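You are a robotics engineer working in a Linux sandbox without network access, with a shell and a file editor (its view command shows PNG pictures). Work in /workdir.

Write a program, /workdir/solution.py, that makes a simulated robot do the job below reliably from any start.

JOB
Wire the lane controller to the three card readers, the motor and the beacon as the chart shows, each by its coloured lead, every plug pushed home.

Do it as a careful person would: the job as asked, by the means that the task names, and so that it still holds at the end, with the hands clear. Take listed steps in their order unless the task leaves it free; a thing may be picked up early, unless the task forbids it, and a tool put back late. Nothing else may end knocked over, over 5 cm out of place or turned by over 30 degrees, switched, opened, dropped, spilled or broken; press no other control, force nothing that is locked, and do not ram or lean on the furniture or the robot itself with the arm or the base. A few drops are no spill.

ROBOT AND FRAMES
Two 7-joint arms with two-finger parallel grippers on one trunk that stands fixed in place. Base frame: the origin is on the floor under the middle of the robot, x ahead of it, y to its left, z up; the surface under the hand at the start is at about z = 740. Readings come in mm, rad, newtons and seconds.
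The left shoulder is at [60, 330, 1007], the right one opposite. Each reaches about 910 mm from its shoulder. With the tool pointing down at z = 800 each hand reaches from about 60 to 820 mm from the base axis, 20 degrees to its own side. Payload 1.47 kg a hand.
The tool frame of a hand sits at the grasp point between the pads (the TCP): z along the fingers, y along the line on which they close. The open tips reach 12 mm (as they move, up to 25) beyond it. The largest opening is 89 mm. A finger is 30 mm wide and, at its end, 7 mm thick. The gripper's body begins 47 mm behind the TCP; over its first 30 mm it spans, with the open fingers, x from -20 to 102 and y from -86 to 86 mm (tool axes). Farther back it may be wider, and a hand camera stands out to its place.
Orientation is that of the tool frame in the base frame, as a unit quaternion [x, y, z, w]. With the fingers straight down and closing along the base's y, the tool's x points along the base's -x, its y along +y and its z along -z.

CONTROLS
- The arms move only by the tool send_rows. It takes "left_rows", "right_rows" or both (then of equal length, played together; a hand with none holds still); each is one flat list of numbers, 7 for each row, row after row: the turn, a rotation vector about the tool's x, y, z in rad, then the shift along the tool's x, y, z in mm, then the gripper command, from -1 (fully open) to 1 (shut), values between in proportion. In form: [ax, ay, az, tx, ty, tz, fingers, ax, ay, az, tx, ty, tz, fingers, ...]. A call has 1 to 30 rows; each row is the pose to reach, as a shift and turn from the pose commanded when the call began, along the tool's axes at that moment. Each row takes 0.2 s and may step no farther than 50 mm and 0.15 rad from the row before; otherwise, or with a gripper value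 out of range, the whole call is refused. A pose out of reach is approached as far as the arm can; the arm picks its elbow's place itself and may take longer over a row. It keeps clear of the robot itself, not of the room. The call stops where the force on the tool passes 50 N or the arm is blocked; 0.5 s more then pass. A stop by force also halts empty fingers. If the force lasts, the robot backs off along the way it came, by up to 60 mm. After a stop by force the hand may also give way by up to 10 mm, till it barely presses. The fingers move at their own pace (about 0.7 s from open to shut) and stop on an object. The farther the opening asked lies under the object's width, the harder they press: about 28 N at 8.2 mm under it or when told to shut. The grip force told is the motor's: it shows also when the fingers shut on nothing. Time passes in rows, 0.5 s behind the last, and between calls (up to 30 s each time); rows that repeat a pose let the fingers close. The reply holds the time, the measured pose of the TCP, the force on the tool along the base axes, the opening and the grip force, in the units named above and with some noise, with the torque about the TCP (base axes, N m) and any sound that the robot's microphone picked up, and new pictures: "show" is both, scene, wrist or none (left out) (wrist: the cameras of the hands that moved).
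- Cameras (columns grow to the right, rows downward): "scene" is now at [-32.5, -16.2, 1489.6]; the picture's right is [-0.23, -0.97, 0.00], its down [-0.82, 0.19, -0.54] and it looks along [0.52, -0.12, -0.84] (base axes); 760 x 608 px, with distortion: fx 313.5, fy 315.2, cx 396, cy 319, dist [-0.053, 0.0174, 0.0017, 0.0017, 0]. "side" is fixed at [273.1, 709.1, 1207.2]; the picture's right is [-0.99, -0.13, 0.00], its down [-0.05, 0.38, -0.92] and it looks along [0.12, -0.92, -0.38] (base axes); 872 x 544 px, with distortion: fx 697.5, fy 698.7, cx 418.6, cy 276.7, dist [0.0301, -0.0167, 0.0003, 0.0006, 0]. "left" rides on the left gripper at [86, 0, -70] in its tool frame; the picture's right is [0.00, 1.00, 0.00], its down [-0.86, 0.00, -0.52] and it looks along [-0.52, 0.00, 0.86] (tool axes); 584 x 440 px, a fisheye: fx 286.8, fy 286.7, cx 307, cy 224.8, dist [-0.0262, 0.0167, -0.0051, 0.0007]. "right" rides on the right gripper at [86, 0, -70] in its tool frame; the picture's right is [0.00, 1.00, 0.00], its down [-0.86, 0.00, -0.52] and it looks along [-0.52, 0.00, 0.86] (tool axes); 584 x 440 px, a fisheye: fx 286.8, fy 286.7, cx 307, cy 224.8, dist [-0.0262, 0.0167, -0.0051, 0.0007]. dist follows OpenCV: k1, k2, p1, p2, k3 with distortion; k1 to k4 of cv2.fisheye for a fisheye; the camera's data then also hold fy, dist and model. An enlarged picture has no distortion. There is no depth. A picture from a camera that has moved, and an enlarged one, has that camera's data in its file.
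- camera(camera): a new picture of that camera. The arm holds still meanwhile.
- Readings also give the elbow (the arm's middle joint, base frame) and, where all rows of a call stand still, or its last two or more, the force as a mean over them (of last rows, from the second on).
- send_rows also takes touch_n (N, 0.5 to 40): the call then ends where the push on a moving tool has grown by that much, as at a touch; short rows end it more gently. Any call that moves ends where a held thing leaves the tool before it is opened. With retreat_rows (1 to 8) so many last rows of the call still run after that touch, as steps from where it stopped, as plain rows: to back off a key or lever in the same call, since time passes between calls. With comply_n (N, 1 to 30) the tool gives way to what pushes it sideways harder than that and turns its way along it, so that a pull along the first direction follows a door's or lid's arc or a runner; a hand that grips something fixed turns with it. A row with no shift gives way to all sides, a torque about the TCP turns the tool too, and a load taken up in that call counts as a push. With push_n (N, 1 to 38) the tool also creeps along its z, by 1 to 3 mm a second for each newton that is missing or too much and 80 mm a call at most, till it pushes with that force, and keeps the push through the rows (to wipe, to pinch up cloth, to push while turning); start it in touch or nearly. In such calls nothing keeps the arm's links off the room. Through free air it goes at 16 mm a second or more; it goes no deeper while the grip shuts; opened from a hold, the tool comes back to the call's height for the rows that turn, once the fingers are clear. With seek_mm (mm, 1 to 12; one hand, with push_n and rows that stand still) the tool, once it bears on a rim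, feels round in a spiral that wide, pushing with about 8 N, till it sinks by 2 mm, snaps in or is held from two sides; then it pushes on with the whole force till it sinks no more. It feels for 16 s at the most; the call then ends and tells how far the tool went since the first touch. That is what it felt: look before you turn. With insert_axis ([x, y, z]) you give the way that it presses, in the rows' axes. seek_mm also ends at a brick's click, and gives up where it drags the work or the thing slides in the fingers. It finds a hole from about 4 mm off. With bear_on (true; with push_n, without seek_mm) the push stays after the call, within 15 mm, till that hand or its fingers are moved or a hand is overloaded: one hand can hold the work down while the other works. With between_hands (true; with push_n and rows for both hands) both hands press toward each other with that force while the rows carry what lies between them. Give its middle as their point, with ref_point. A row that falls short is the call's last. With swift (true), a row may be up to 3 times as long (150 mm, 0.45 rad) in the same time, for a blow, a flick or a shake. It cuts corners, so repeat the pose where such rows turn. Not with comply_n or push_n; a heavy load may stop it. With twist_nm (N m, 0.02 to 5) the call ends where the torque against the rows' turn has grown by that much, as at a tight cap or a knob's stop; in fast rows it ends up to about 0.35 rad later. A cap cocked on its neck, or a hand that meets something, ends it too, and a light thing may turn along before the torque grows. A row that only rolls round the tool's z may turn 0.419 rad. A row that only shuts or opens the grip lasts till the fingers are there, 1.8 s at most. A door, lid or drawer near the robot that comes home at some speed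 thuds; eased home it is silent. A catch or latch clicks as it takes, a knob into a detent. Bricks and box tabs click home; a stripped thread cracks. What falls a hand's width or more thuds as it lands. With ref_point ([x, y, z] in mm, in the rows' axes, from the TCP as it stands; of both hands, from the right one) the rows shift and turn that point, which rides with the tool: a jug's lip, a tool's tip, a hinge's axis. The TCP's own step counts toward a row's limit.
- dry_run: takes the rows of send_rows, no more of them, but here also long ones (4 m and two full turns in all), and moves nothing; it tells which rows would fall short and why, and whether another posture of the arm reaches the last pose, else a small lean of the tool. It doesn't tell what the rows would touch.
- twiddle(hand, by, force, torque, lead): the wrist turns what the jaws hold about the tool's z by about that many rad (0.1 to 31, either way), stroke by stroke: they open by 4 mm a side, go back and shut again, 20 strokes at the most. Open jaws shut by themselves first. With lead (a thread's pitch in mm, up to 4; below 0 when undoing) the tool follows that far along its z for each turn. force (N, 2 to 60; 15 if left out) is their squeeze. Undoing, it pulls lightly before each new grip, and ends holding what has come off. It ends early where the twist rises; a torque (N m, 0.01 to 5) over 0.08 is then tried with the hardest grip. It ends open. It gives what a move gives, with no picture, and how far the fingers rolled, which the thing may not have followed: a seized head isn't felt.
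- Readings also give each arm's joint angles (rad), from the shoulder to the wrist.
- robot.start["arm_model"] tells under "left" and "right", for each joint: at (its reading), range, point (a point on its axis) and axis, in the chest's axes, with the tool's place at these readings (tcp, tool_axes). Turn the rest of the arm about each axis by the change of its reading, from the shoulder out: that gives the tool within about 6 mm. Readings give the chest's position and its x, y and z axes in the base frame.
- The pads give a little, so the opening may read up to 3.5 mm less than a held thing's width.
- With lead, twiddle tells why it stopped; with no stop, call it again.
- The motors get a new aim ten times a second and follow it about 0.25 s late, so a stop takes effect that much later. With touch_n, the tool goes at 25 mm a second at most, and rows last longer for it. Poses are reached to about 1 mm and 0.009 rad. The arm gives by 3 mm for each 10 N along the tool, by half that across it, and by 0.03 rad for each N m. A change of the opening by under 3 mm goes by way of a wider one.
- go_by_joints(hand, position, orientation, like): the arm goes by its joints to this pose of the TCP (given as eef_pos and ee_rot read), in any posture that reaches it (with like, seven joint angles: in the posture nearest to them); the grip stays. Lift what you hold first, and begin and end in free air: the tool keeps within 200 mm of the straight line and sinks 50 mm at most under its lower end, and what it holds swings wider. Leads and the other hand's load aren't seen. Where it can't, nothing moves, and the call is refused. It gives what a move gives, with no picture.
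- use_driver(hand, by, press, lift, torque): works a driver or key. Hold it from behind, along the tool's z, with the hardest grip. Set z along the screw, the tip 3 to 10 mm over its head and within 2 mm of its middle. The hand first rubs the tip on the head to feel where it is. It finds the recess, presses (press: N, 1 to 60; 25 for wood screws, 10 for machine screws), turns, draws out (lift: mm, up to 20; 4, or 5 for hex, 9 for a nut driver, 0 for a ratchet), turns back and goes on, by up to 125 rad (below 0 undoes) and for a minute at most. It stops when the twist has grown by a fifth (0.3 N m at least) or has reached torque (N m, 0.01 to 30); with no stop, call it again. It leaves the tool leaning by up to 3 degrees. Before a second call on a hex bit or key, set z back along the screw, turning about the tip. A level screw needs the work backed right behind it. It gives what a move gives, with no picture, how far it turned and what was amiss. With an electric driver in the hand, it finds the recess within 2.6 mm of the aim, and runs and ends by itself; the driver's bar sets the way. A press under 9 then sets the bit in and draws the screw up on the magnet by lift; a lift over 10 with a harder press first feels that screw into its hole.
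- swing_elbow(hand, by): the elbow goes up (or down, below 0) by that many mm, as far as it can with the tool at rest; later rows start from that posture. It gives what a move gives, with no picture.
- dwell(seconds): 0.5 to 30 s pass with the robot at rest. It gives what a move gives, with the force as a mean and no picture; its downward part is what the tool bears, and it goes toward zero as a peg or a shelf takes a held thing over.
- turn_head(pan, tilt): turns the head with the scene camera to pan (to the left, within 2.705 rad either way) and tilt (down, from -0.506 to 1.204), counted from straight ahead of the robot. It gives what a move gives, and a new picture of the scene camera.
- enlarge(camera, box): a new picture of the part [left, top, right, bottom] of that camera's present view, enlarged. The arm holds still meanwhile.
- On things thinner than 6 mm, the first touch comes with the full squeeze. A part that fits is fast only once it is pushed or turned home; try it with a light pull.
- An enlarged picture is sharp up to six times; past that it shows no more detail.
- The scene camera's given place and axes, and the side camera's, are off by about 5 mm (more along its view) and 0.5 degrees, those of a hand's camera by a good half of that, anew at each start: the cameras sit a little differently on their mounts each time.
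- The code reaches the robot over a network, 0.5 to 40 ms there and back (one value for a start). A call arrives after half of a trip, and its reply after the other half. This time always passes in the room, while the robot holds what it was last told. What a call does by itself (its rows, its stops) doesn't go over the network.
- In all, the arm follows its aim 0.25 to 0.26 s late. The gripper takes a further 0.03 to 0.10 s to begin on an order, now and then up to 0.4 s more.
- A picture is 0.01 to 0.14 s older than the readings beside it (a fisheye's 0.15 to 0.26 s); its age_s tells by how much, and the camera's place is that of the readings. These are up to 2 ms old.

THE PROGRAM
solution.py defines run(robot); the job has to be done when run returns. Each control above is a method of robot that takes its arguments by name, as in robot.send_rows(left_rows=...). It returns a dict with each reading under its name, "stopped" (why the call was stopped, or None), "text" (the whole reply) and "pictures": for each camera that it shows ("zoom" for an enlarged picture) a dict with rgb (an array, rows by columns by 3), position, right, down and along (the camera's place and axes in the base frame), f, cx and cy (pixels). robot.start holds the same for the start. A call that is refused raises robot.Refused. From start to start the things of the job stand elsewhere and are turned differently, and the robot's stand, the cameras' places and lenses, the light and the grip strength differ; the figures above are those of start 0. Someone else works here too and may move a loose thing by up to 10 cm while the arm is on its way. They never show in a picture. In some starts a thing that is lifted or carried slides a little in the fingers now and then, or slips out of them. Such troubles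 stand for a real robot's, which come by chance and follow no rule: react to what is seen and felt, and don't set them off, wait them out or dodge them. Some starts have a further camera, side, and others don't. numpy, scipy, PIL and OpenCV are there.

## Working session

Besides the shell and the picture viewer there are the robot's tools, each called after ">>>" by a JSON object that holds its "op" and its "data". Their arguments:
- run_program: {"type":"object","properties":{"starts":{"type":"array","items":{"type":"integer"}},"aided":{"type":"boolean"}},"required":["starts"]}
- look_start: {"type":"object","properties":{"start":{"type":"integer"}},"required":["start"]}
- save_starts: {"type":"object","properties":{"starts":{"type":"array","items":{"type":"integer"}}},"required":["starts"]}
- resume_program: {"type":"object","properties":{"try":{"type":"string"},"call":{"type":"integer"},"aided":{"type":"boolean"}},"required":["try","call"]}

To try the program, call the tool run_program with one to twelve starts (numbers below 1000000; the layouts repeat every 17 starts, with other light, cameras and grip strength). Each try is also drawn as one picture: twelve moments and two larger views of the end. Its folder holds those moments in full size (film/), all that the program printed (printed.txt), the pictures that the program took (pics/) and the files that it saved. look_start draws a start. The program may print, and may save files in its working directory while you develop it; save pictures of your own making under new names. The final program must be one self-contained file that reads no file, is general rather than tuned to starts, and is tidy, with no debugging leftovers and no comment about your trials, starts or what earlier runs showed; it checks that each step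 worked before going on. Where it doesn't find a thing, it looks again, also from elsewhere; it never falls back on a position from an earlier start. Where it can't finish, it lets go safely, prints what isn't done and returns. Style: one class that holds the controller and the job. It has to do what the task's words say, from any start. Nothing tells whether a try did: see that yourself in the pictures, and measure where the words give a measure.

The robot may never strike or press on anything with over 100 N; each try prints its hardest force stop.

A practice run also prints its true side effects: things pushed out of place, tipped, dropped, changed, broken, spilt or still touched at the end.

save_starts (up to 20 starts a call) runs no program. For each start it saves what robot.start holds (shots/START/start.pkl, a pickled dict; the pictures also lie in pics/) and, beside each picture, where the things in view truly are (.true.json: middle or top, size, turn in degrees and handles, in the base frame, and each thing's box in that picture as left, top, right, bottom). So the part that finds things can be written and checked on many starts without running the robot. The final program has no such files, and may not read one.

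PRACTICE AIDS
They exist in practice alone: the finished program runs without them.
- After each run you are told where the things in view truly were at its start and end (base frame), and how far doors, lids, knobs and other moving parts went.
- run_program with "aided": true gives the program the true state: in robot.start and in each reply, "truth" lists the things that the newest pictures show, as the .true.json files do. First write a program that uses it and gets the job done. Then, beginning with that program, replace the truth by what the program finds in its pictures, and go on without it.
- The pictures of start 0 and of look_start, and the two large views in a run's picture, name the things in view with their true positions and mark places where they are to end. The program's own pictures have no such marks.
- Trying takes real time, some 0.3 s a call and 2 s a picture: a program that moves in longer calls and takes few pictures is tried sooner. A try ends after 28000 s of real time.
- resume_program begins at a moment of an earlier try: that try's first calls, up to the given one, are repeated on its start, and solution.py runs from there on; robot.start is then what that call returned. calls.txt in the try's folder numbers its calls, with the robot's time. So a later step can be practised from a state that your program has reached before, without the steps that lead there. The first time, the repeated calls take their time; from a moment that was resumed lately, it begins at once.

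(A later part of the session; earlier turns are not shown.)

```bash
cd /workdir && ls && ls src dev runs | head -80 && wc -l src/*.py && cat build.sh
```

```text
build.sh
dev
log.txt
pics
runs
shots
solution.py
src
src_v1
start0
v
dev:
base.py
cam.py
k1.py
k2.py
kin.py
lib0.py
log.sh
off.py
s1.py
sheet.py
t_plan.py
t_plugs.py
t_top.py
t_trace.py
t_views.py
t_wired.py

runs:
002_start0
003_start0
004_start0
005_start0
006_start0
008_start1
008_start2
009_start3
009_start4
009_start5
009_start6
010_start3
011_start3
012_start3
012_start5
012_start7
012_start8
013_start13
014_start13
014_start5
015_start13

src:
a_head.py
b_motion.py
c_look.py
d_chart.py
e_plugs.py
f_hands.py
g_job.py
z_debug.py
z_exp.py
z_final.py
z_test1.py
  199 src/a_head.py
  132 src/b_motion.py
  176 src/c_look.py
   48 src/d_chart.py
  128 src/e_plugs.py
  174 src/f_hands.py
  195 src/g_job.py
   74 src/z_debug.py
   60 src/z_exp.py
    4 src/z_final.py
   44 src/z_test1.py
 1234 total
#!/bin/bash
cd /workdir; cat src/[a-g]_*.py src/${1:-z_debug}.py > solution.py; python3 -c "import solution"
```

```bash
cd /workdir && cat src/a_head.py src/b_motion.py
```

```text
"""Wires the lane controller to the readers, the motor and the beacon as the chart shows.

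Lengths are in mm and angles in rad. A hand pose is [x, y, z, yaw, lean, roll]: at zero angles the
fingers point down and close along y; lean tips them toward the heading yaw, and roll turns the
hand about that heading. A plug pose is [x, y, z, yaw, pitch, roll] of the middle of its body.
"""
from contextlib import suppress
from functools import cache
from itertools import combinations, islice, permutations, product
from types import SimpleNamespace as Record

import cv2
import numpy as np
from scipy.optimize import least_squares, linear_sum_assignment
from scipy.spatial.transform import Rotation

HANDS = ("left", "right")
SIDE = {"left": 1, "right": -1}
UP = np.array([0.0, 0.0, 1.0])
TABLE = 740.0
FULL_OPENING = 88.7
WORK_OPENING = 24.0
FINGER_LENGTH = 24.5
FINGER_HALF_WIDTH = 15.0
PARKED_POSTURE = [-0.15, -0.7, -0.35, 2.45, -0.23, 1.35, -0.38]

SOCKET_COUNT = 10
SOCKET_HEIGHT = 40.0
HOLES = {"flat": (13.4, 9.4), "round": (6.8, 6.8)}
PLUGS = {"flat": Record(body=(14.0, 8.0, 7.0), rounding=2.0, pin=(13.0, 6.0, 4.0)),
         "round": Record(body=(14.0, 7.0, 7.0), rounding=4.2, pin=(10.0, 2.7, 2.7))}
LYING = np.array([8, 8, 0, 0.3, 0, 0])
PROPPED = np.array([8, 8, 4, 0.3, 0.15, 0])
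HELD = np.array([8, 8, 0, 0.3, 0.15, 0])
RELIEF_LENGTH = 10.0
LEAD_REACH = 440
TRACE_STEP = 6
MOST_STEPS = 45
HUES = {"red": 358, "orange": 22, "yellow": 50, "green": 138, "blue": 222}


class Trouble(Exception):
    """A step didn't work out."""


def unit(vector):
    return vector / np.linalg.norm(vector, axis=-1, keepdims=True)


def wrap(angle):
    return (angle + np.pi) % (2 * np.pi) - np.pi


def heading(yaw):
    return np.stack([np.cos(yaw), np.sin(yaw), np.zeros_like(yaw)], axis=-1)


def shifted(pose, way):
    return np.concatenate([pose[:3] + way, pose[3:]])


def raised(pose, rise):
    return shifted(pose, rise * UP)


def apart(one, other):
    return np.linalg.norm(one[:3] - other[:3])


def footprint(place, yaw, alongs, acrosses):
    """A level table of points round a place: the points, and how far each is along and across a heading."""
    along, across = np.meshgrid(alongs, acrosses)
    return place + along[..., None] * heading(yaw) + across[..., None] * heading(yaw + np.pi / 2), along, across


def tool_axes(pose):
    """The tool's axes, as columns, at a hand pose."""
    yaw, lean, roll = pose[3:]
    return Rotation.from_euler("ZXY", [yaw, roll + np.pi, lean]).as_matrix()


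@cache
def gripper_outline():
    """Points on the outside of a gripper and its camera, in the tool's axes."""
    half = WORK_OPENING / 2
    profile = np.array([[15, half + 7, 24.5], [15, half + 8, 17], [15, half + 14, 15], [15, half + 17, -15],
                        [10, half + 51, -42], [28, 52, -47], [40, 42, -150]])
    side = np.vstack([np.linspace(one, other, 6) for one, other in zip(profile, profile[1:])])
    camera = list(product((72, 90, 108), (-15, 15), (-66,)))
    return np.vstack([side * [x, y, 1] for x, y in product((-1, 1), repeat=2)] + [camera])


def plug_axes(pose):
    """A plug's axes, as columns: toward its pin, to its left and up."""
    return Rotation.from_euler("ZYX", pose[3:]).as_matrix()


@cache
def plug_parts(kind):
    """The corners of a plug's body, strain relief and pin, in its own axes."""
    shape = PLUGS[kind]
    signs = np.array(list(product((-1, 1), repeat=3)))
    bulges = unit(np.array(list(product((0, 1), repeat=3))[1:]))
    body = np.vstack([signs * (shape.body - shape.rounding * (1 - bulge)) for bulge in bulges])
    ring = np.array([[0, np.cos(angle), np.sin(angle)] for angle in np.arange(8) * np.pi / 4])
    relief = np.vstack([ring * 4.0 - [shape.body[0], 0, 0], ring * 2.6 - [shape.body[0] + RELIEF_LENGTH, 0, 0]])
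    pin = np.array(list(product((shape.body[0], shape.body[0] + shape.pin[0]), (-1, 1), (-1, 1)))) * [1, *shape.pin[1:]]
    return body, relief, pin


def inside(corners, pixels, blur):
    """How far each pixel is inside the convex outline of some corners, from 0 to 1."""
    outline = corners[cv2.convexHull(corners.astype(np.float32), returnPoints=False)[:, 0]]
    normals = unit((np.roll(outline, -1, axis=0) - outline)[:, ::-1] * [1, -1] + 1e-12)
    beyond = (pixels @ normals.T - (outline * normals).sum(axis=1)).max(axis=1)
    return 0.5 - 0.5 * np.tanh(beyond / blur)


def project(view, points):
    """Where points of the base frame lie in an enlarged picture."""
    local = (points - view.place) @ view.axes
    return view.centre + view.f * local[..., :2] / np.maximum(local[..., 2:], 1e-3)


def drop(view, points, height):
    """Moves points along their lines of sight to a height."""
    rays = points - view.place
    return view.place + rays * (height - view.place[2]) / rays[..., 2:]


def sheet(middle, right, down, width, height, grain):
    """A plane grid round a point; its frame takes [column, row, 1] to the base frame."""
    corner = middle - right * width / 2 - down * height / 2
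    return Record(frame=np.column_stack([right * grain, down * grain, corner]), grain=grain,
                  size=(int(width / grain), int(height / grain)))


def on_sheet(grid, cells):
    """The points of the base frame at some columns and rows of a grid."""
    return cells @ grid.frame[:, :2].T + grid.frame[:, 2]


def flatten(view, image, grid):
    """An image of that view as it falls on a plane grid."""
    lens = np.array([[view.f, 0, view.centre[0]], [0, view.f, view.centre[1]], [0, 0, 1]])
    warp = lens @ view.axes.T @ (grid.frame - np.outer(view.place, [0, 0, 1]))
    return cv2.warpPerspective(image, warp, grid.size, flags=cv2.WARP_INVERSE_MAP | cv2.INTER_LINEAR)


def blobs(mask, least=5, most=np.inf):
    """Yields the columns and rows of each connected part of a mask, unless it meets the border."""
    count, labels, stats, _ = cv2.connectedComponentsWithStats(mask.astype(np.uint8))
    for label in range(1, count):
        left, top, width, height, area = stats[label]
        if least < area < most and 0 < left < mask.shape[1] - width and 0 < top < mask.shape[0] - height:
            rows, columns = np.nonzero(labels[top:top + height, left:left + width] == label)
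            yield np.column_stack([columns + left, rows + top])


def colours(rgb):
    """For each lead's colour, how surely each pixel shows it, from 0 to 1.

    Glare pales a colour and turns orange to yellow, so pale yellow in the midst of orange counts as orange.
    """
    some = rgb[::4, ::4].reshape(-1, 3)
    ground = np.median(some[some.sum(axis=1) >= np.median(some.sum(axis=1))], axis=0)
    hue, saturation, value = cv2.split(cv2.cvtColor((rgb / ground).astype(np.float32), cv2.COLOR_RGB2HSV))
    glare = rgb.max(axis=2) > 248
    strength = (np.clip((saturation - np.where(glare, 0.12, 0.22)) / 0.2, 0, 1)
                * np.clip((saturation * value - 0.06) / 0.08, 0, 1)).astype(np.float32)
    gaps = np.abs((np.arange(361) - np.reshape(list(HUES.values()), (-1, 1)) + 180) % 360 - 180)
    nearest = np.where(gaps.min(axis=0) < 35, gaps.argmin(axis=0), -1)[hue.astype(int)]
    shares = {colour: strength * (nearest == index) for index, colour in enumerate(HUES)}
    amid_orange = cv2.blur((shares["orange"] - shares["yellow"]) * saturation ** 4, (41, 41)) > 0
    paled = shares["yellow"] * (glare & amid_orange & (saturation < 0.5))
    return {**shares, "orange": shares["orange"] + paled, "yellow": shares["yellow"] - paled}


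def lettering(grey):
    """The light lettering that stands free in a picture, in a standard size."""
    grey = cv2.normalize(grey, None, 0, 255, cv2.NORM_MINMAX, cv2.CV_8U)
    level, _ = cv2.threshold(grey, 0, 255, cv2.THRESH_OTSU)
    letters = list(blobs(grey > level, 25))
    if not letters:
        return np.zeros((24, 120), np.float32)
    tallest = max(np.ptp(letter[:, 1]) for letter in letters)
    left, top, width, height = cv2.boundingRect(
        np.vstack([letter for letter in letters if np.ptp(letter[:, 1]) > 0.6 * tallest]).astype(np.int32))
    word = cv2.resize(grey[top:top + height, left:left + width].astype(np.float32), (120, 24))
    return cv2.GaussianBlur(word, (0, 0), 1.5)


def alike(word, other):
    """How like two letterings are, up to 1; their ends, where a number stands, count for half."""
    if not (word.any() and other.any()):
        return 0.0
    return np.mean([cv2.matchTemplate(word[:, first:], other[:, first:], cv2.TM_CCOEFF_NORMED) for first in (0, 98)])


class Wirer:
    """Controls the robot and does the job."""

    def __init__(self, robot):
        self.robot = robot
        self.reading = robot.start
        self.opening = dict.fromkeys(HANDS, FULL_OPENING)
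        self.lenses = dict(robot.start["pictures"])
        self.mounts = {camera: np.zeros(6) for camera in ("scene", *HANDS)}
        self.shoulders = {hand: np.add(robot.start["chest position"], robot.start["arm_model"][hand]["point"][0])
                          for hand in HANDS}
        self.eyes = {}
        for hand in HANDS:
            place, axes = self.tool(hand)
            lens = self.lenses[hand]
            self.eyes[hand] = ((lens["position"] - place) @ axes, axes.T @ self.axes_of(lens))
        self.parked = set()
        self.row_yaw, self.row_middle = 0.0, None
        self.sockets = []
        self.wiring = {}
        self.overview = []
        self.held = None
        self.setbacks = []
        self.standing = []

    # ---- Moving

    def call(self, control, **arguments):
        """Uses a control of the robot and keeps its readings."""
        reply = getattr(self.robot, control)(**arguments)
        self.reading = {**self.reading, **reply}
        return reply

    def tool(self, hand):
        """The measured place and axes of a tool."""
        return (np.array(self.reading[f"{hand}_eef_pos"], float),
                Rotation.from_quat(self.reading[f"{hand}_ee_rot"]).as_matrix())

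    def bearing(self, hand, place):
        """The heading from a shoulder to a place; the wrist turns half a turn either way from it."""
        way = place[:2] - self.shoulders[hand][:2]
        return np.arctan2(way[1], way[0])

    def unwound(self, hand, pose):
        """The same pose with its yaw within the wrist's range."""
        pose = np.array(pose, float)
        bearing = self.bearing(hand, pose)
        pose[3] = bearing + wrap(pose[3] - bearing)
        return pose

    def pose(self, hand):
        """The measured pose of a hand."""
        place, axes = self.tool(hand)
        yaw, roll, lean = Rotation.from_matrix(axes * [1, -1, -1]).as_euler("ZXY")
        return self.unwound(hand, [*place, yaw, -lean, roll])

    def reaches(self, hand, pose):
        """Whether a pose is well within the reach of an arm and the range of its wrist."""
        along = tool_axes(pose)[:, 2]
        way = pose[:3] - 247 * along - self.shoulders[hand]
        stretch = np.hypot(way @ along, np.linalg.norm(np.cross(way, along)) - 76)
        return 170 < stretch < 632 and abs(wrap(pose[3] - self.bearing(hand, pose))) < 2.85

    def rows(self, hand, poses):
        """The rows that lead from the measured pose through some poses."""
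        place, axes = self.tool(hand)
        fingers = 1 - 2 * self.opening[hand] / FULL_OPENING
        rows = [[*Rotation.from_matrix(axes.T @ tool_axes(pose)).as_rotvec(), *((pose[:3] - place) @ axes), fingers]
                for pose in poses]
        return {f"{hand}_rows": np.ravel(rows).tolist()}

    def move(self, hand, *goals, step=35.0, turn=0.12, rest=2, **options):
        """Moves a hand along straight lines through some poses. False if it was stopped."""
        self.parked.discard(hand)
        path = [self.pose(hand)]
        for goal in goals:
            change = self.unwound(hand, goal) - path[-1]
            count = int(max(np.linalg.norm(change[:3]) / step, np.abs(change[3:]).sum() / turn)) + 1
            path.extend(path[-1] + np.outer(np.arange(1, count + 1) / count, change))
        path = path[1:] + path[-1:] * rest
        for part in np.array_split(path, -(-len(path) // 22)):
            if self.call("send_rows", **self.rows(hand, part), **options)["stopped"]:
                return False
        return True

    def arrives(self, hand, *goals, **options):
        """Moves a hand through some poses and tells whether it got there."""
        distance = apart(self.pose(hand), goals[-1])
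        if not self.move(hand, *goals, **options):
            return False
        miss = self.pose(hand) - goals[-1]
        return np.linalg.norm(miss[:3]) < 5 + 0.02 * distance and np.abs(wrap(miss[3:])).max() < 0.05

    def reach(self, hand, *goals, **options):
        """Moves a hand through some poses and makes sure that it got there."""
        if not self.arrives(hand, *goals, **options):
            raise Trouble(f"the {hand} hand didn't get there: {self.reading['stopped'] or 'it fell short'}")

    def ease(self, hand, *goals):
        """Takes a hand gently and exactly through some poses nearby, unless something is in the way."""
        if self.move(hand, *goals, step=4, touch_n=5) or apart(self.pose(hand), goals[-1]) < 2.5:
            self.move(hand, goals[-1])
        if apart(self.pose(hand), goals[-1]) > 2.5 or np.linalg.norm(self.reading[f"{hand}_force"]) > 7:
            raise Trouble(f"the {hand} hand met something")

    def set_fingers(self, hand, opening):
        """Opens or shuts a hand and gives the opening that it then has."""
        self.opening[hand] = opening
        self.move(hand, self.pose(hand), rest=3)
        return self.reading[f"{hand}_width"]

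    def park(self, hand):
        """Takes an empty hand up and to its own side, out of the scene camera's view, and unwinds its arm."""
        if hand in self.parked:
            return
        pose, here = np.array([300, SIDE[hand] * 500, TABLE + 280, 0, 0, 0]), self.pose(hand)
        if here[2] < TABLE + 200:
            self.move(hand, raised(here, max(TABLE + 130 - here[2], 0)), pose, step=45, turn=0.14, rest=0)
        for rise in (0, 40, 80):
            if np.abs(np.subtract(self.reading[f"{hand}_joint angles"], PARKED_POSTURE)).max() > 0.7:
                with suppress(self.robot.Refused):
                    self.call("go_by_joints", hand=hand, position=raised(pose, rise)[:3].tolist(), like=PARKED_POSTURE,
                              orientation=Rotation.from_matrix(tool_axes(pose)).as_quat().tolist())
        self.parked.add(hand)

    def approach(self, hand, pose):
        """Brings an empty hand to a pose above the table; starts afresh from its parking place if it can't."""
        self.park(HANDS[1 - HANDS.index(hand)])
        if hand in self.parked or not self.arrives(hand, pose, step=45, turn=0.14, rest=3):
            self.park(hand)
            self.reach(hand, raised(pose, max(TABLE + 140 - pose[2], 0)), pose, step=45, turn=0.14, rest=3)
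```

```bash
cd /workdir && cat src/c_look.py src/d_chart.py
```

```text
    # ---- Looking

    @staticmethod
    def axes_of(picture):
        return Rotation.from_matrix(np.transpose([picture[name] for name in ("right", "down", "along")])).as_matrix()

    def view_of(self, camera, picture, mount=None):
        """An enlarged picture with its camera's data, corrected for the way that camera is mounted."""
        mount = self.mounts[camera] if mount is None else mount
        axes = self.axes_of(picture)
        return Record(camera=camera, picture=picture, rgb=picture["rgb"], shares={}, f=picture["f"],
                      centre=np.array([picture["cx"], picture["cy"]]) - 0.5,
                      place=picture["position"] + axes @ mount[:3],
                      axes=axes @ Rotation.from_rotvec(mount[3:]).as_matrix())

    def look(self, camera, points):
        """Takes an enlarged picture that just holds some points."""
        lens = self.lenses[camera]
        if camera in HANDS:
            place, axes = self.tool(camera)
            place, axes = place + axes @ self.eyes[camera][0], axes @ self.eyes[camera][1]
        else:
            place, axes = lens["position"], self.axes_of(lens)
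        local = (np.reshape(points, (-1, 3)) - place) @ axes
        off_axis = np.arccos(unit(local)[:, 2:])
        radius = off_axis if lens.get("model") == "fisheye" else np.tan(off_axis)
        radius = radius * (1 + lens.get("dist", [0])[0] * radius ** 2)
        pixels = [lens["cx"], lens["cy"]] + lens["f"] * radius * unit(local[:, :2] + 1e-9)
        size = np.array(lens["rgb"].shape[1::-1])
        low = np.clip(pixels.min(axis=0), 0, size - 40)
        high = np.clip(pixels.max(axis=0), low + 40, size)
        reply = self.call("enlarge", camera=camera, box=[int(edge) for edge in (*low, *high)])
        return self.view_of(camera, reply["pictures"]["zoom"])

    def turn_head(self, target):
        way = target - self.lenses["scene"]["position"]
        reply = self.call("turn_head", pan=float(np.arctan2(way[1], way[0])),
                          tilt=float(np.arctan2(-way[2], np.hypot(way[0], way[1]))))
        self.lenses["scene"] = reply["pictures"]["scene"]

    @property
    def row_axes(self):
        """The ways into the sockets, along their row to the left, and up, as rows."""
        return np.array([heading(self.row_yaw), heading(self.row_yaw + np.pi / 2), UP])

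    def around(self, point, depths, sides, heights):
        """The corners of a block, given in the axes of the socket row from a point."""
        return point + np.array(list(product(depths, sides, heights))) @ self.row_axes

    def depth(self, points):
        """How far points lie beyond the sockets' faces; below zero in front of them."""
        return (points - self.row_middle) @ self.row_axes[0]

    def side(self, points):
        """How far points lie to the left of the middle of the socket row."""
        return (points - self.row_middle) @ self.row_axes[1]

    # ---- Sockets

    def front(self, view, middle, width, height, grain):
        """The upright plane through a point as seen from the front: its grid and its grey values."""
        grid = sheet(middle, -self.row_axes[1], -UP, width, height, grain)
        return grid, flatten(view, view.rgb.mean(axis=2, dtype=np.float32), grid)

    def find_holes(self, view, middle, width, height):
        """The solid dark spots of a socket's size on an even, light ground near an upright plane."""
        grid, grey = self.front(view, middle, width, height, 0.4)
        grey = cv2.GaussianBlur(grey, (0, 0), 1.0)
        ground = cv2.morphologyEx(grey.astype(np.uint8), cv2.MORPH_CLOSE, np.ones((45, 45), np.uint8))
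        spots = []
        for share in (0.7, 0.62, 0.54, 0.46, 0.38):
            for blob in blobs(grey < share * ground, 70, 1700):
                extent = (np.ptp(blob, axis=0) + 1) * grid.grain
                misfit, kind = min((np.abs(np.log(extent / size)).max(), kind) for kind, size in HOLES.items())
                low, high = np.maximum(blob.min(axis=0) - 9, 0), blob.max(axis=0) + 10
                patch = grey[low[1]:high[1], low[0]:high[0]]
                rim = np.concatenate([patch[0], patch[-1], patch[:, 0], patch[:, -1]])
                dark = np.percentile(grey[blob[:, 1], blob[:, 0]], 30)
                if (misfit < 0.35 and dark < min(0.65 * np.median(rim), 0.8 * np.percentile(rim, 10))
                        and len(blob) > 0.95 * cv2.contourArea(cv2.convexHull(blob))):
                    spots.append((misfit, kind, on_sheet(grid, blob.mean(axis=0))))
        holes = []
        for _, kind, place in sorted(spots, key=lambda spot: spot[0]):
            if all(np.linalg.norm(place - hole.place) > 6 for hole in holes):
                holes.append(Record(kind=kind, place=place, view=view, pixel=project(view, place)))
        return holes

    def line_up(self, holes):
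        """Groups the holes that stand in one line into sockets, from left to right."""
        places = np.array([drop(hole.view, hole.place, TABLE + SOCKET_HEIGHT) for hole in holes])
        best = []
        for one, other in combinations(places, 2):
            if abs(one[1] - other[1]) < 100 + abs(one[0] - other[0]):
                continue
            members = np.flatnonzero(np.abs((places - one) @ np.cross(unit(other - one), UP)) < 5)
            sockets = []
            for index in sorted(members, key=lambda member: -places[member, 1]):
                if not sockets or np.linalg.norm(sockets[-1].place - places[index]) > 30:
                    sockets.append(Record(kind=holes[index].kind, place=places[index], sightings=[],
                                          pushed=False, wired=False))
                sockets[-1].sightings.append(holes[index])
            best = max(best, sockets, key=len)
        return best

    def find_sockets(self):
        """Finds the row of sockets with the scene camera; looks closer and wider if some are missing."""
        holes = []
        for depths, sides, span in (([650], [350, -70, -490], 250),
                                    ([550, 750], [560, 280, 0, -280, -560], 170),
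                                    ([400, 620, 840], [700, 420, 140, -140, -420, -700], 170)):
            for depth, side in product(depths, sides):
                middle = np.array([depth, side, TABLE + SOCKET_HEIGHT])
                if len(depths) > 1:
                    self.turn_head(middle)
                view = self.look("scene", self.around(middle, [-140, 140], [-span, span], [0]))
                holes += self.find_holes(view, middle, 2.6 * span, 440)
            self.sockets = self.line_up(holes)
            if len(self.sockets) == SOCKET_COUNT:
                self.fit_row()
                return
        raise Trouble(f"{len(self.sockets)} sockets were found instead of {SOCKET_COUNT}")

    def fit_row(self):
        places = np.array([socket.place for socket in self.sockets])
        self.row_yaw = -np.arctan(np.polyfit(places[:, 1], places[:, 0], 1)[0])
        self.row_middle = places.mean(axis=0)

    def sight_sockets(self, hand, aim, yaw, lean, slope, distance):
        """Looks at the sockets round a point with a hand's camera, from a given direction."""
        pose = np.array([0, 0, 0, self.row_yaw + yaw, lean, 0])
        sight = heading(pose[3]) * np.sin(slope) - UP * np.cos(slope)
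        pose[:3] = aim - distance * sight - tool_axes(pose) @ self.eyes[hand][0]
        if not self.reaches(hand, pose):
            return
        self.approach(hand, pose)
        view = self.look(hand, self.around(aim, [0], [-125, 125], [-30, 35]))
        for hole in self.find_holes(view, aim, 360, 80):
            for socket in self.sockets:
                miss = self.row_axes @ (hole.place - socket.place)
                if hole.kind == socket.kind and abs(miss[1]) < 20 and abs(miss[2]) < 22:
                    socket.sightings.append(hole)

    def adjust(self):
        """Fits the cameras' mounts and the sockets, in a nearly straight row, to all sightings together."""
        cameras = list(self.mounts)
        doubt = np.ravel([[5, 5, 8, 0.009, 0.009, 0.009]] + [[2.5, 2.5, 4, 0.005, 0.005, 0.005]] * 2)
        sightings = [(index, hole) for index, socket in enumerate(self.sockets) for hole in socket.sightings]
        views = {id(hole.view): hole.view for _, hole in sightings}
        rough = np.ravel([socket.place for socket in self.sockets])

        def misses(values):
            mounts, places = dict(zip(cameras, values[:18].reshape(3, 6))), values[18:].reshape(-1, 3)
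            moved = {key: self.view_of(view.camera, view.picture, mounts[view.camera]) for key, view in views.items()}
            pixels = [project(moved[id(hole.view)], places[index]) - hole.pixel for index, hole in sightings]
            kinks = np.diff(np.diff(places[:, ::2], axis=0) / np.diff(places[:, 1:2], axis=0), axis=0)
            return np.concatenate([np.ravel(pixels) / 0.4, values[:18] / doubt, np.ravel(kinks) / 0.01])

        fit = least_squares(misses, np.concatenate([np.zeros(18), rough]), loss="soft_l1", f_scale=2.0, x_scale="jac")
        self.mounts = dict(zip(cameras, fit.x[:18].reshape(3, 6)))
        for socket, place in zip(self.sockets, fit.x[18:].reshape(-1, 3)):
            socket.place = place
        self.fit_row()

    def measure_sockets(self):
        """Measures the sockets with both hands' cameras, which calibrates all three cameras as well."""
        for hand in HANDS:
            row = [socket.place for socket in self.sockets[::SIDE[hand]]]
            outer, inner = (row[0] + row[2]) / 2, row[4]
            for aim, yaw, lean, slope, distance in ((outer, 0.3, 0.55, 0.62, 230), (outer, -0.45, 0.85, 0.85, 235),
                                                    (inner, -0.75, 0.5, 0.58, 200), (inner, -0.1, 0.85, 0.8, 230),
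                                                    (inner, 0.35, 0.5, 0.55, 190)):
                with suppress(Trouble):
                    self.sight_sockets(hand, aim, SIDE[hand] * yaw, lean, slope, distance)
            self.park(hand)
        self.adjust()

    # ---- The chart

    def labels_of(self, socket):
        """The lettering on the plate above a socket, from each picture that shows the socket."""
        views = [self.view_of(hole.view.camera, hole.view.picture) for hole in socket.sightings]
        return [lettering(-self.front(view, socket.place + 19 * UP, 54, 17, 0.25)[1]) for view in views]

    def chart_ends(self, view):
        """For each colour, the lettering at the two ends of its line on the chart."""
        lines = {}
        for colour, share in colours(view.rgb).items():
            line = max(blobs(share > 0.5), key=lambda blob: np.ptp(blob[:, 0]), default=None)
            if line is None or np.ptp(line[:, 0]) < 80:
                return {}
            across = line[:, 0]
            lines[colour] = [line[across < across.min() + 5].mean(axis=0), line[across > across.max() - 5].mean(axis=0)]
        order = sorted(lines, key=lambda colour: lines[colour][0][1])
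        warp, _ = cv2.findHomography(np.reshape([lines[colour] for colour in order], (-1, 2)),
                                     np.array([[x, 30.0 + 60 * row] for row in range(len(order)) for x in (110, 350)]))
        chart = cv2.warpPerspective(view.rgb.min(axis=2), warp, (510, 60 * len(order)))
        return {colour: [lettering(row[:, :104]), lettering(row[:, 356:])]
                for colour, row in zip(order, np.split(chart, len(order)))}

    def match_chart(self, view):
        """The two sockets of each lead, by the likeness of the chart's lettering to that on their plates."""
        ends = self.chart_ends(view)
        if not ends:
            return None
        labels = [self.labels_of(socket) for socket in self.sockets]
        likeness = np.array([[max(alike(word, label) for label in seen) for seen in labels]
                             for pair in ends.values() for word in pair])
        rows, chosen = linear_sum_assignment(-likeness)
        pairs = {colour: [self.sockets[index] for index in pair] for colour, pair in zip(ends, chosen.reshape(-1, 2))}
        if likeness[rows, chosen].mean() > 0.55 and all(one.kind == other.kind for one, other in pairs.values()):
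            return pairs
        return None

    def read_chart(self):
        """Reads the chart behind the sockets; looks wider, and with the head turned to it, if that fails."""
        for shift, span in ((0, 280), (0, 380), (180, 330), (-180, 330)):
            middle = self.around(self.row_middle, [190], [shift], [170])[0]
            if span > 300:
                self.turn_head(middle)
            pairs = self.match_chart(self.look("scene", self.around(middle, [-60, 60], [-span, span], [-140, 140])))
            if pairs:
                return pairs
        raise Trouble("the chart couldn't be read")
```

```bash
cd /workdir && cat src/e_plugs.py
```

```text
    # ---- Plugs

    @staticmethod
    def outline(view, kind, pose, pixels, blur):
        """How much of the coloured part of a plug at a pose each of some pixels shows."""
        axes = plug_axes(pose)
        body, relief, pin = (inside(project(view, pose[:3] + part @ axes.T), pixels, blur) for part in plug_parts(kind))
        pin_in_front = (view.place - pose[:3]) @ axes[:, 0] > PLUGS[kind].body[0]
        return np.maximum(body, relief) * (1 - pin * pin_in_front)

    @staticmethod
    def shares(view, colour):
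        """How much each pixel of a view shows a lead's colour, another lead's, and anything at all."""
        if not view.shares:
            each = colours(view.rgb)
            leads = sum(each.values())
            view.shares = {name: cv2.merge([own, leads - own, np.ones_like(own)]) for name, own in each.items()}
        return view.shares[colour]

    def sample(self, views, colour, points):
        """How much any of some views shows a lead's colour, and that of other leads, at a table of points."""
        seen = np.max([cv2.remap(self.shares(view, colour), project(view, points).astype(np.float32), None,
                                 cv2.INTER_LINEAR) for view in views], axis=0)
        return seen[..., 0], seen[..., 1]

    def patch(self, view, colour, place, grain):
        """The pixels round a place, how much they show a lead's colour, and which no other lead hides."""
        sight = unit(place - view.place)
        across = unit(np.cross(sight, view.axes[:, 1]))
        fine = sheet(place, across, np.cross(sight, across), 60, 60, grain / 3)
        shares = cv2.blur(flatten(view, self.shares(view, colour), fine), (3, 3))[1::3, 1::3].reshape(-1, 3)
        points = on_sheet(fine, np.indices(fine.size).T[1::3, 1::3].reshape(-1, 2))
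        own, other, seen = shares.T
        return Record(view=view, pixels=project(view, points), own=own, known=(seen > 0.99) & (other < 0.15),
                      scale=view.f / ((place - view.place) @ view.axes[:, 2]))

    def fit_plug(self, views, colour, guess, doubt, grains=(1.5, 0.6)):
        """Fits a plug's outline to pictures, from a guess with a doubt for each of its six values."""
        kind, pose, free = self.wiring[colour][0].kind, np.array(guess, float), np.flatnonzero(doubt)

        def drawn(patch, blur, part=slice(None)):
            return self.outline(patch.view, kind, pose, patch.pixels[part], blur * patch.scale)

        def misses(changes, patches, grain):
            pose[free] = guess[free] + changes * doubt[free]
            return np.concatenate([changes * 0.5] + [drawn(patch, 0.8 * grain, patch.near) - patch.own[patch.near]
                                                     for patch in patches])

        changes = np.zeros(len(free))
        for grain in grains:
            patches = [self.patch(view, colour, pose[:3], grain) for view in views]
            for patch in patches:
                patch.near = patch.known & (drawn(patch, 3 * grain) > 0.05)
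            changes = least_squares(misses, changes, args=(patches, grain), ftol=1e-3, max_nfev=15).x
            pose[free] = guess[free] + changes * doubt[free]
        fits = []
        for patch in patches:
            model, near = drawn(patch, 0.8 * grain), patch.known & (drawn(patch, 3) > 0.1)
            fits.append(np.minimum(model, patch.own)[near].sum() / (np.maximum(model, patch.own)[near].sum() + 1e-6))
        return Record(colour=colour, kind=kind, pose=pose, fit=min(fits), socket=None, crowding=0)

    def find_plugs(self, view, colour, grid):
        """The plugs of a colour that lie on a level grid in front of the sockets, the clearest first."""
        own, other, _ = (image.astype(np.uint8) for image in cv2.split(flatten(view, self.shares(view, colour), grid) + 0.6))
        disc = cv2.getStructuringElement(cv2.MORPH_ELLIPSE, (int(9 / grid.grain) | 1,) * 2)
        thickness = cv2.distanceTransform(own | cv2.morphologyEx(own, cv2.MORPH_CLOSE, disc) & other, cv2.DIST_L2, 5)
        kind, plugs = self.wiring[colour][0].kind, []
        for _ in range(8):
            _, most, _, peak = cv2.minMaxLoc(thickness)
            if most * grid.grain < 5:
                break
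            core = np.argwhere(thickness > most - 1.5 / grid.grain)[:, ::-1]
            cell = core[np.linalg.norm(core - peak, axis=1) * grid.grain < 16].mean(axis=0)
            cv2.circle(thickness, np.round(cell).astype(int), int(13 / grid.grain), 0, -1)
            place = on_sheet(grid, cell)
            if self.depth(place) > 0:
                continue
            patch = self.patch(view, colour, place, 1.5)
            worth = (patch.own - 0.5) * patch.known
            guesses = [np.array([*place, yaw, 0, 0]) for yaw in np.arange(16) * np.pi / 8]
            best = max(guesses, key=lambda pose: self.outline(view, kind, pose, patch.pixels, patch.scale) @ worth)
            rough = max((self.fit_plug([view], colour, best + [0, 0, 0, turn, 0, 0], LYING, (1.5,))
                         for turn in (0, np.pi)), key=lambda plug: plug.fit)
            plug = self.fit_plug([view], colour, rough.pose, LYING, (0.9,))
            if plug.fit > 0.6 and all(apart(plug.pose, known.pose) > 11 for known in plugs):
                plugs.append(plug)
        return sorted(plugs, key=lambda plug: -plug.fit)

    def trace(self, plug, length):
        """Follows a lead from the tail of a plug, also under other leads; gives rows of x, y, z and heading."""
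        tail = plug.pose[:3] - heading(plug.pose[3]) * (PLUGS[plug.kind].body[0] + RELIEF_LENGTH)
        courses, scores = np.array([[[*tail[:2], TABLE + 3, plug.pose[3] + np.pi]]]), np.zeros(1)
        turns = np.linspace(-0.48, 0.48, 13)
        for _ in range(length // TRACE_STEP):
            yaws = courses[:, -1, 3:] + turns
            places = courses[:, -1:, :3] + TRACE_STEP * heading(yaws)
            own, other = np.mean([self.sample(self.overview, plug.colour, places + shift * heading(yaws + np.pi / 2))
                                  for shift in (-1.5, 0, 1.5)], axis=0)
            gains = np.ravel(scores[:, None] + own + 0.6 * other - 2 * turns ** 2)
            ends, order = np.dstack([places, yaws]).reshape(-1, 4), np.argsort(-gains)
            _, distinct = np.unique(np.round(ends[order] / [2, 2, 1, 0.2]), axis=0, return_index=True)
            kept = order[np.sort(distinct)[:300]]
            courses, scores = np.hstack([courses[kept // len(turns)], ends[kept, None]]), gains[kept]
        return courses[0, 1:]

    def far_end(self, plug):
        """A stand-in for the unseen plug at the other end of a lead, where that lead is last seen."""
        course = self.trace(plug, LEAD_REACH)
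        own, _ = self.sample(self.overview, plug.colour, course[None, :, :3])
        x, y, _, yaw = course[np.flatnonzero(own > 0.5).max(initial=0)]
        return Record(**{**vars(plug), "pose": np.array([x, y, TABLE + 7, yaw, 0, 0]), "socket": None, "crowding": 100})

    def crowding(self, view, plug):
        """The area of leads that lie across a plug, or where the fingers would come down beside it."""
        points, along, across = footprint(plug.pose[:3] - 3 * UP, plug.pose[3], np.arange(-21, 25), np.arange(-20, 21))
        own, other = self.sample([view], plug.colour, points)
        itself = self.outline(view, plug.kind, plug.pose, project(view, points).reshape(-1, 2),
                              view.f / apart(view.place, plug.pose)).reshape(own.shape) > 0.02
        zone = np.where(along > 11, np.abs(across) < 6, (along > -16) | (np.abs(across) > 6))
        return int((zone & (own * ~itself + other > 0.5)).sum())

    def pinch_crowding(self, views, colour, spot, yaw):
        """The area of leads where fingers would come down at a spot of a lead, other than that stretch of it."""
        points, _, _ = footprint(spot[:3], yaw, np.arange(-8, 27), np.arange(-21, 22))
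        own, other = self.sample(views, colour, points)
        along, across = ((points - spot[:3]) @ heading(spot[3] + turn) for turn in (0, np.pi / 2))
        return int((own * (np.abs(across) > 5 + along ** 2 / 35) + other > 0.5).sum())
```

```bash
cd /workdir && cat src/f_hands.py
```

```text
    # ---- Grips

    def clears_boxes(self, pose):
        """Whether a gripper at a pose keeps off the boxes, the things on them, the chart and the wired plugs."""
        points = pose[:3] + gripper_outline() @ tool_axes(pose).T
        depth, height = self.depth(points), points[:, 2] - TABLE
        taken = [self.side(socket.place) for socket in self.sockets if socket.wired]
        in_line = (np.abs(self.side(points)[:, None] - taken) < 11).any(axis=1)
        return not ((depth > -48) & (height < 50) & in_line | (depth > -3) & (height < 73)
                    | (depth > 8) & (height < 108) | (depth > 110)).any()

    def can_take(self, hand, pose):
        return self.reaches(hand, pose) and self.clears_boxes(pose)

    @staticmethod
    def hold_for(lean):
        """A grip on a plug's body, with the fingertips just off the table and a little behind its front."""
        ahead = FINGER_HALF_WIDTH * np.cos(lean) + FINGER_LENGTH * np.sin(lean) - 10
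        below = FINGER_LENGTH * np.cos(lean) + FINGER_HALF_WIDTH * np.sin(lean) - 5.2
        return Record(lean=lean, offset=np.array([ahead, 0, -below]) @ tool_axes([0, 0, 0, 0, lean, 0]))

    @staticmethod
    def hand_at(plug_pose, hold):
        """The pose of a hand that has a plug at some pose."""
        pose = np.array([*plug_pose[:4], hold.lean - plug_pose[4], 0])
        return shifted(pose, -tool_axes(pose) @ hold.offset)

    @staticmethod
    def pinch_at(place, yaw, lean, roll=0.0):
        """The pose of a hand that has the lowest corners of its pads over a place, just off the table."""
        axes = tool_axes([*place, yaw, lean, roll])
        x, y, _ = place - axes @ [3 - FINGER_HALF_WIDTH, 0, FINGER_LENGTH]
        return np.array([x, y, TABLE + 1.1 - (gripper_outline() @ axes[2]).min(), yaw, lean, roll])

    def hold_on(self, hand, plug_pose):
        """The grip that a hand has on a plug at some pose, which the pads keep in their middle."""
        pose = self.pose(hand)
        return Record(lean=pose[4] + plug_pose[4], offset=(plug_pose[:3] - pose[:3]) @ tool_axes(pose) * [1, 0, 1])

    def held_pose(self):
        """The pose of the plug that is held."""
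        pose, hold = self.pose(self.held.hand), self.held.hold
        return np.array([*(pose[:3] + tool_axes(pose) @ hold.offset), pose[3], hold.lean - pose[4], 0])

    def seat(self, socket, back=0.0, up=0.0):
        """The pose of a plug that is home in a socket, or so far back and up from there."""
        place = self.around(socket.place, [-PLUGS[socket.kind].body[0] - back], [0], [up])[0]
        return np.array([*place, self.row_yaw, 0, 0])

    # ---- Handling

    def hover(self, hand, grip, back, place, span):
        """Looks at a place with a hand that stands above a grip and so far back from it."""
        self.opening[hand] = WORK_OPENING
        pose = shifted(grip, 62 * UP - back * heading(grip[3]))
        if not all(self.clears_boxes(shifted(pose, way * heading(grip[3]))) for way in (0, back / 2, back)):
            pose[2] = max(pose[2], TABLE + 145)
        self.approach(hand, pose)
        return self.look(hand, self.around(place, [-span, span], [-span, span], [0]))

    def take(self, hand, grip):
        """Lowers a hovering hand to a grip and shuts it; gives the width of what it holds."""
        if not self.clears_boxes(grip):
            raise Trouble(f"the {hand} hand has no room there")
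        self.reach(hand, raised(grip, self.pose(hand)[2] - grip[2]), raised(grip, 22))
        self.ease(hand, grip)
        return self.set_fingers(hand, 0)

    def let_go(self, hand):
        """Opens a hand a little and draws it back along its fingers."""
        self.held = None
        self.set_fingers(hand, WORK_OPENING)
        self.move(hand, shifted(self.pose(hand), -35 * self.tool(hand)[1][:, 2]), step=12, rest=0)

    def inspect(self, hand, plug, hold):
        """Measures a plug with a hand's camera: from behind, and from the front unless it is in a socket."""
        views = [self.hover(hand, self.hand_at(plug.pose, hold), 100, plug.pose[:3], 70)]
        found = self.find_plugs(views[0], plug.colour, sheet(plug.pose[:3], *self.row_axes[:2], 140, 140, 0.7))
        seen = min(found, key=lambda other: apart(other.pose, plug.pose), default=None)
        if seen is None or apart(seen.pose, plug.pose) > 30:
            raise Trouble(f"a {plug.colour} plug isn't where it was seen")
        if not plug.socket:
            views.append(self.hover(hand, self.hand_at(seen.pose, hold), 0, seen.pose[:3], 40))
            seen = self.fit_plug(views, plug.colour, seen.pose, PROPPED)
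            if not TABLE + 4 < seen.pose[2] < TABLE + 25:
                raise Trouble(f"a {plug.colour} plug doesn't lie on the table")
            if seen.pose[2] < TABLE + 10.5:
                seen.pose[[2, 4]] = TABLE + 7, 0
        seen.crowding = max(self.crowding(view, seen) for view in views)
        return seen

    def pick(self, step):
        """Takes a plug by its body, if no lead would be caught with it."""
        hand, hold = step.hand, self.hold_for(step.lean)
        plug = self.inspect(hand, step.plug, hold)
        if plug.crowding > min(12 + 15 * self.setbacks_at(step.plug.pose), 60):
            raise Trouble(f"a lead lies across or beside a {plug.colour} plug")
        width = self.take(hand, self.hand_at(plug.pose, hold))
        _, broad, narrow = 2 * np.array(PLUGS[plug.kind].body)
        if abs(width - narrow) < min(abs(width - broad), 1.0):
            self.standing.append(plug.pose)
            raise Trouble(f"a {plug.colour} plug stands on its narrow side")
        if abs(width - broad) > 1.5:
            raise Trouble(f"the {hand} hand didn't get hold of a {plug.colour} plug")
        origin = self.seat(step.socket, 130, 7 - SOCKET_HEIGHT) if step.plug.socket else plug.pose
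        self.held = Record(hand=hand, colour=plug.colour, hold=self.hold_on(hand, plug.pose), origin=origin)

    def carry(self, plug_pose):
        """Lifts the held plug over the wired ones and brings it to a pose, without tugging at its lead."""
        start, end = (np.array([*pose[:2], TABLE + 68, pose[3], 0, 0]) for pose in (self.held_pose(), plug_pose))
        clear = [shifted(pose, -max(self.depth(pose[:3]) + 60, 0) * self.row_axes[0]) for pose in (start, end)]
        way = [self.hand_at(pose, self.held.hold) for pose in (start, *clear, end, plug_pose)]
        self.reach(self.held.hand, *way, step=12, turn=0.1, touch_n=5)

    def check_hold(self):
        """Looks whether the held plug has slid in the fingers, and allows for it if it is by little."""
        hand, pose = self.held.hand, self.held_pose()
        seen = self.fit_plug([self.look(hand, self.around(pose[:3], [-30, 30], [-30, 30], [0]))], self.held.colour, pose, HELD)
        slide = (seen.pose[:3] - pose[:3]) @ heading(pose[3])
        if seen.fit < 0.55 or not -3.5 < slide < 9:
            raise Trouble(f"the {self.held.colour} plug has slid in the fingers")
        if abs(slide) > 1.5:
            self.held.hold = self.hold_on(hand, shifted(pose, slide * heading(pose[3])))

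    def push(self, socket):
        """Feels the held plug into the socket before it and pushes till it snaps home; else draws it back."""
        hand, pin = self.held.hand, PLUGS[socket.kind].pin[0]
        for width in (4, 7):
            reply = self.call("send_rows", **self.rows(hand, [self.pose(hand)] * 30), push_n=15, seek_mm=width,
                              insert_axis=(self.row_axes[0] @ self.tool(hand)[1]).tolist())
            if any(line.startswith("heard") and "snap" in line for line in reply["text"].splitlines()):
                socket.pushed = True
                return
            ready = self.hand_at(self.seat(socket, pin + 4), self.held.hold)
            way = (ready[:3] - self.pose(hand)[:3]) @ self.row_axes[0]
            self.reach(hand, shifted(self.pose(hand), way * self.row_axes[0]), ready, step=4)
        raise Trouble(f"the {self.held.colour} plug didn't snap home")

    def wire(self, step):
        """Takes a plug to its socket and pushes it home. It comes down close to the face, to push leads aside."""
        self.pick(step)
        if not step.plug.socket:
            pin = PLUGS[step.socket.kind].pin[0]
            self.carry(self.seat(step.socket, pin + 19, 24))
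            self.check_hold()
            self.ease(step.hand, *(self.hand_at(self.seat(step.socket, pin + 3.5, up), self.held.hold) for up in (18, 0)))
        self.push(step.socket)
        self.setbacks.clear()

    def put_back(self):
        """Lays the held plug back where it lay, or else straight down."""
        try:
            self.carry(raised(self.held.origin, 1))
        except Trouble:
            pose = self.held_pose()
            pose[2] = TABLE + 8
            self.move(self.held.hand, self.hand_at(pose, self.held.hold), step=5, touch_n=5)

    def tow(self, step):
        """Pinches a lead behind a plug that can't be taken as it lies, and draws that plug to a free place."""
        hand, colour = step.hand, step.plug.colour
        eye = step.grip[:3] + tool_axes(step.grip) @ self.eyes[hand][0]
        view = self.hover(hand, step.grip, (eye - step.place[:3]) @ heading(step.grip[3]), step.place[:3], 50)
        points, _, across = footprint(step.place[:3], step.place[3], np.arange(-5, 6), np.arange(-16, 16.1, 0.5))
        cover = np.convolve(self.sample([view], colour, points)[0].mean(axis=1), np.ones(7) / 7, "same")
        best = np.argmax(cover - 0.02 * np.abs(across[:, 0]))
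        way = points[best].mean(axis=0) - step.place[:3]
        if cover[best] < 0.55 or self.pinch_crowding([view], colour, shifted(step.place, way), step.grip[3]) > 12:
            raise Trouble(f"the {colour} lead doesn't lie free where it was to be pinched")
        grip = shifted(step.grip, way)
        if not 1.5 < self.take(hand, grip) < 6:
            raise Trouble(f"the {hand} hand didn't get hold of the {colour} lead")
        self.reach(hand, raised(grip, 22), raised(step.landing, 22), raised(step.landing, 3), step=8, turn=0.08, touch_n=4)
```

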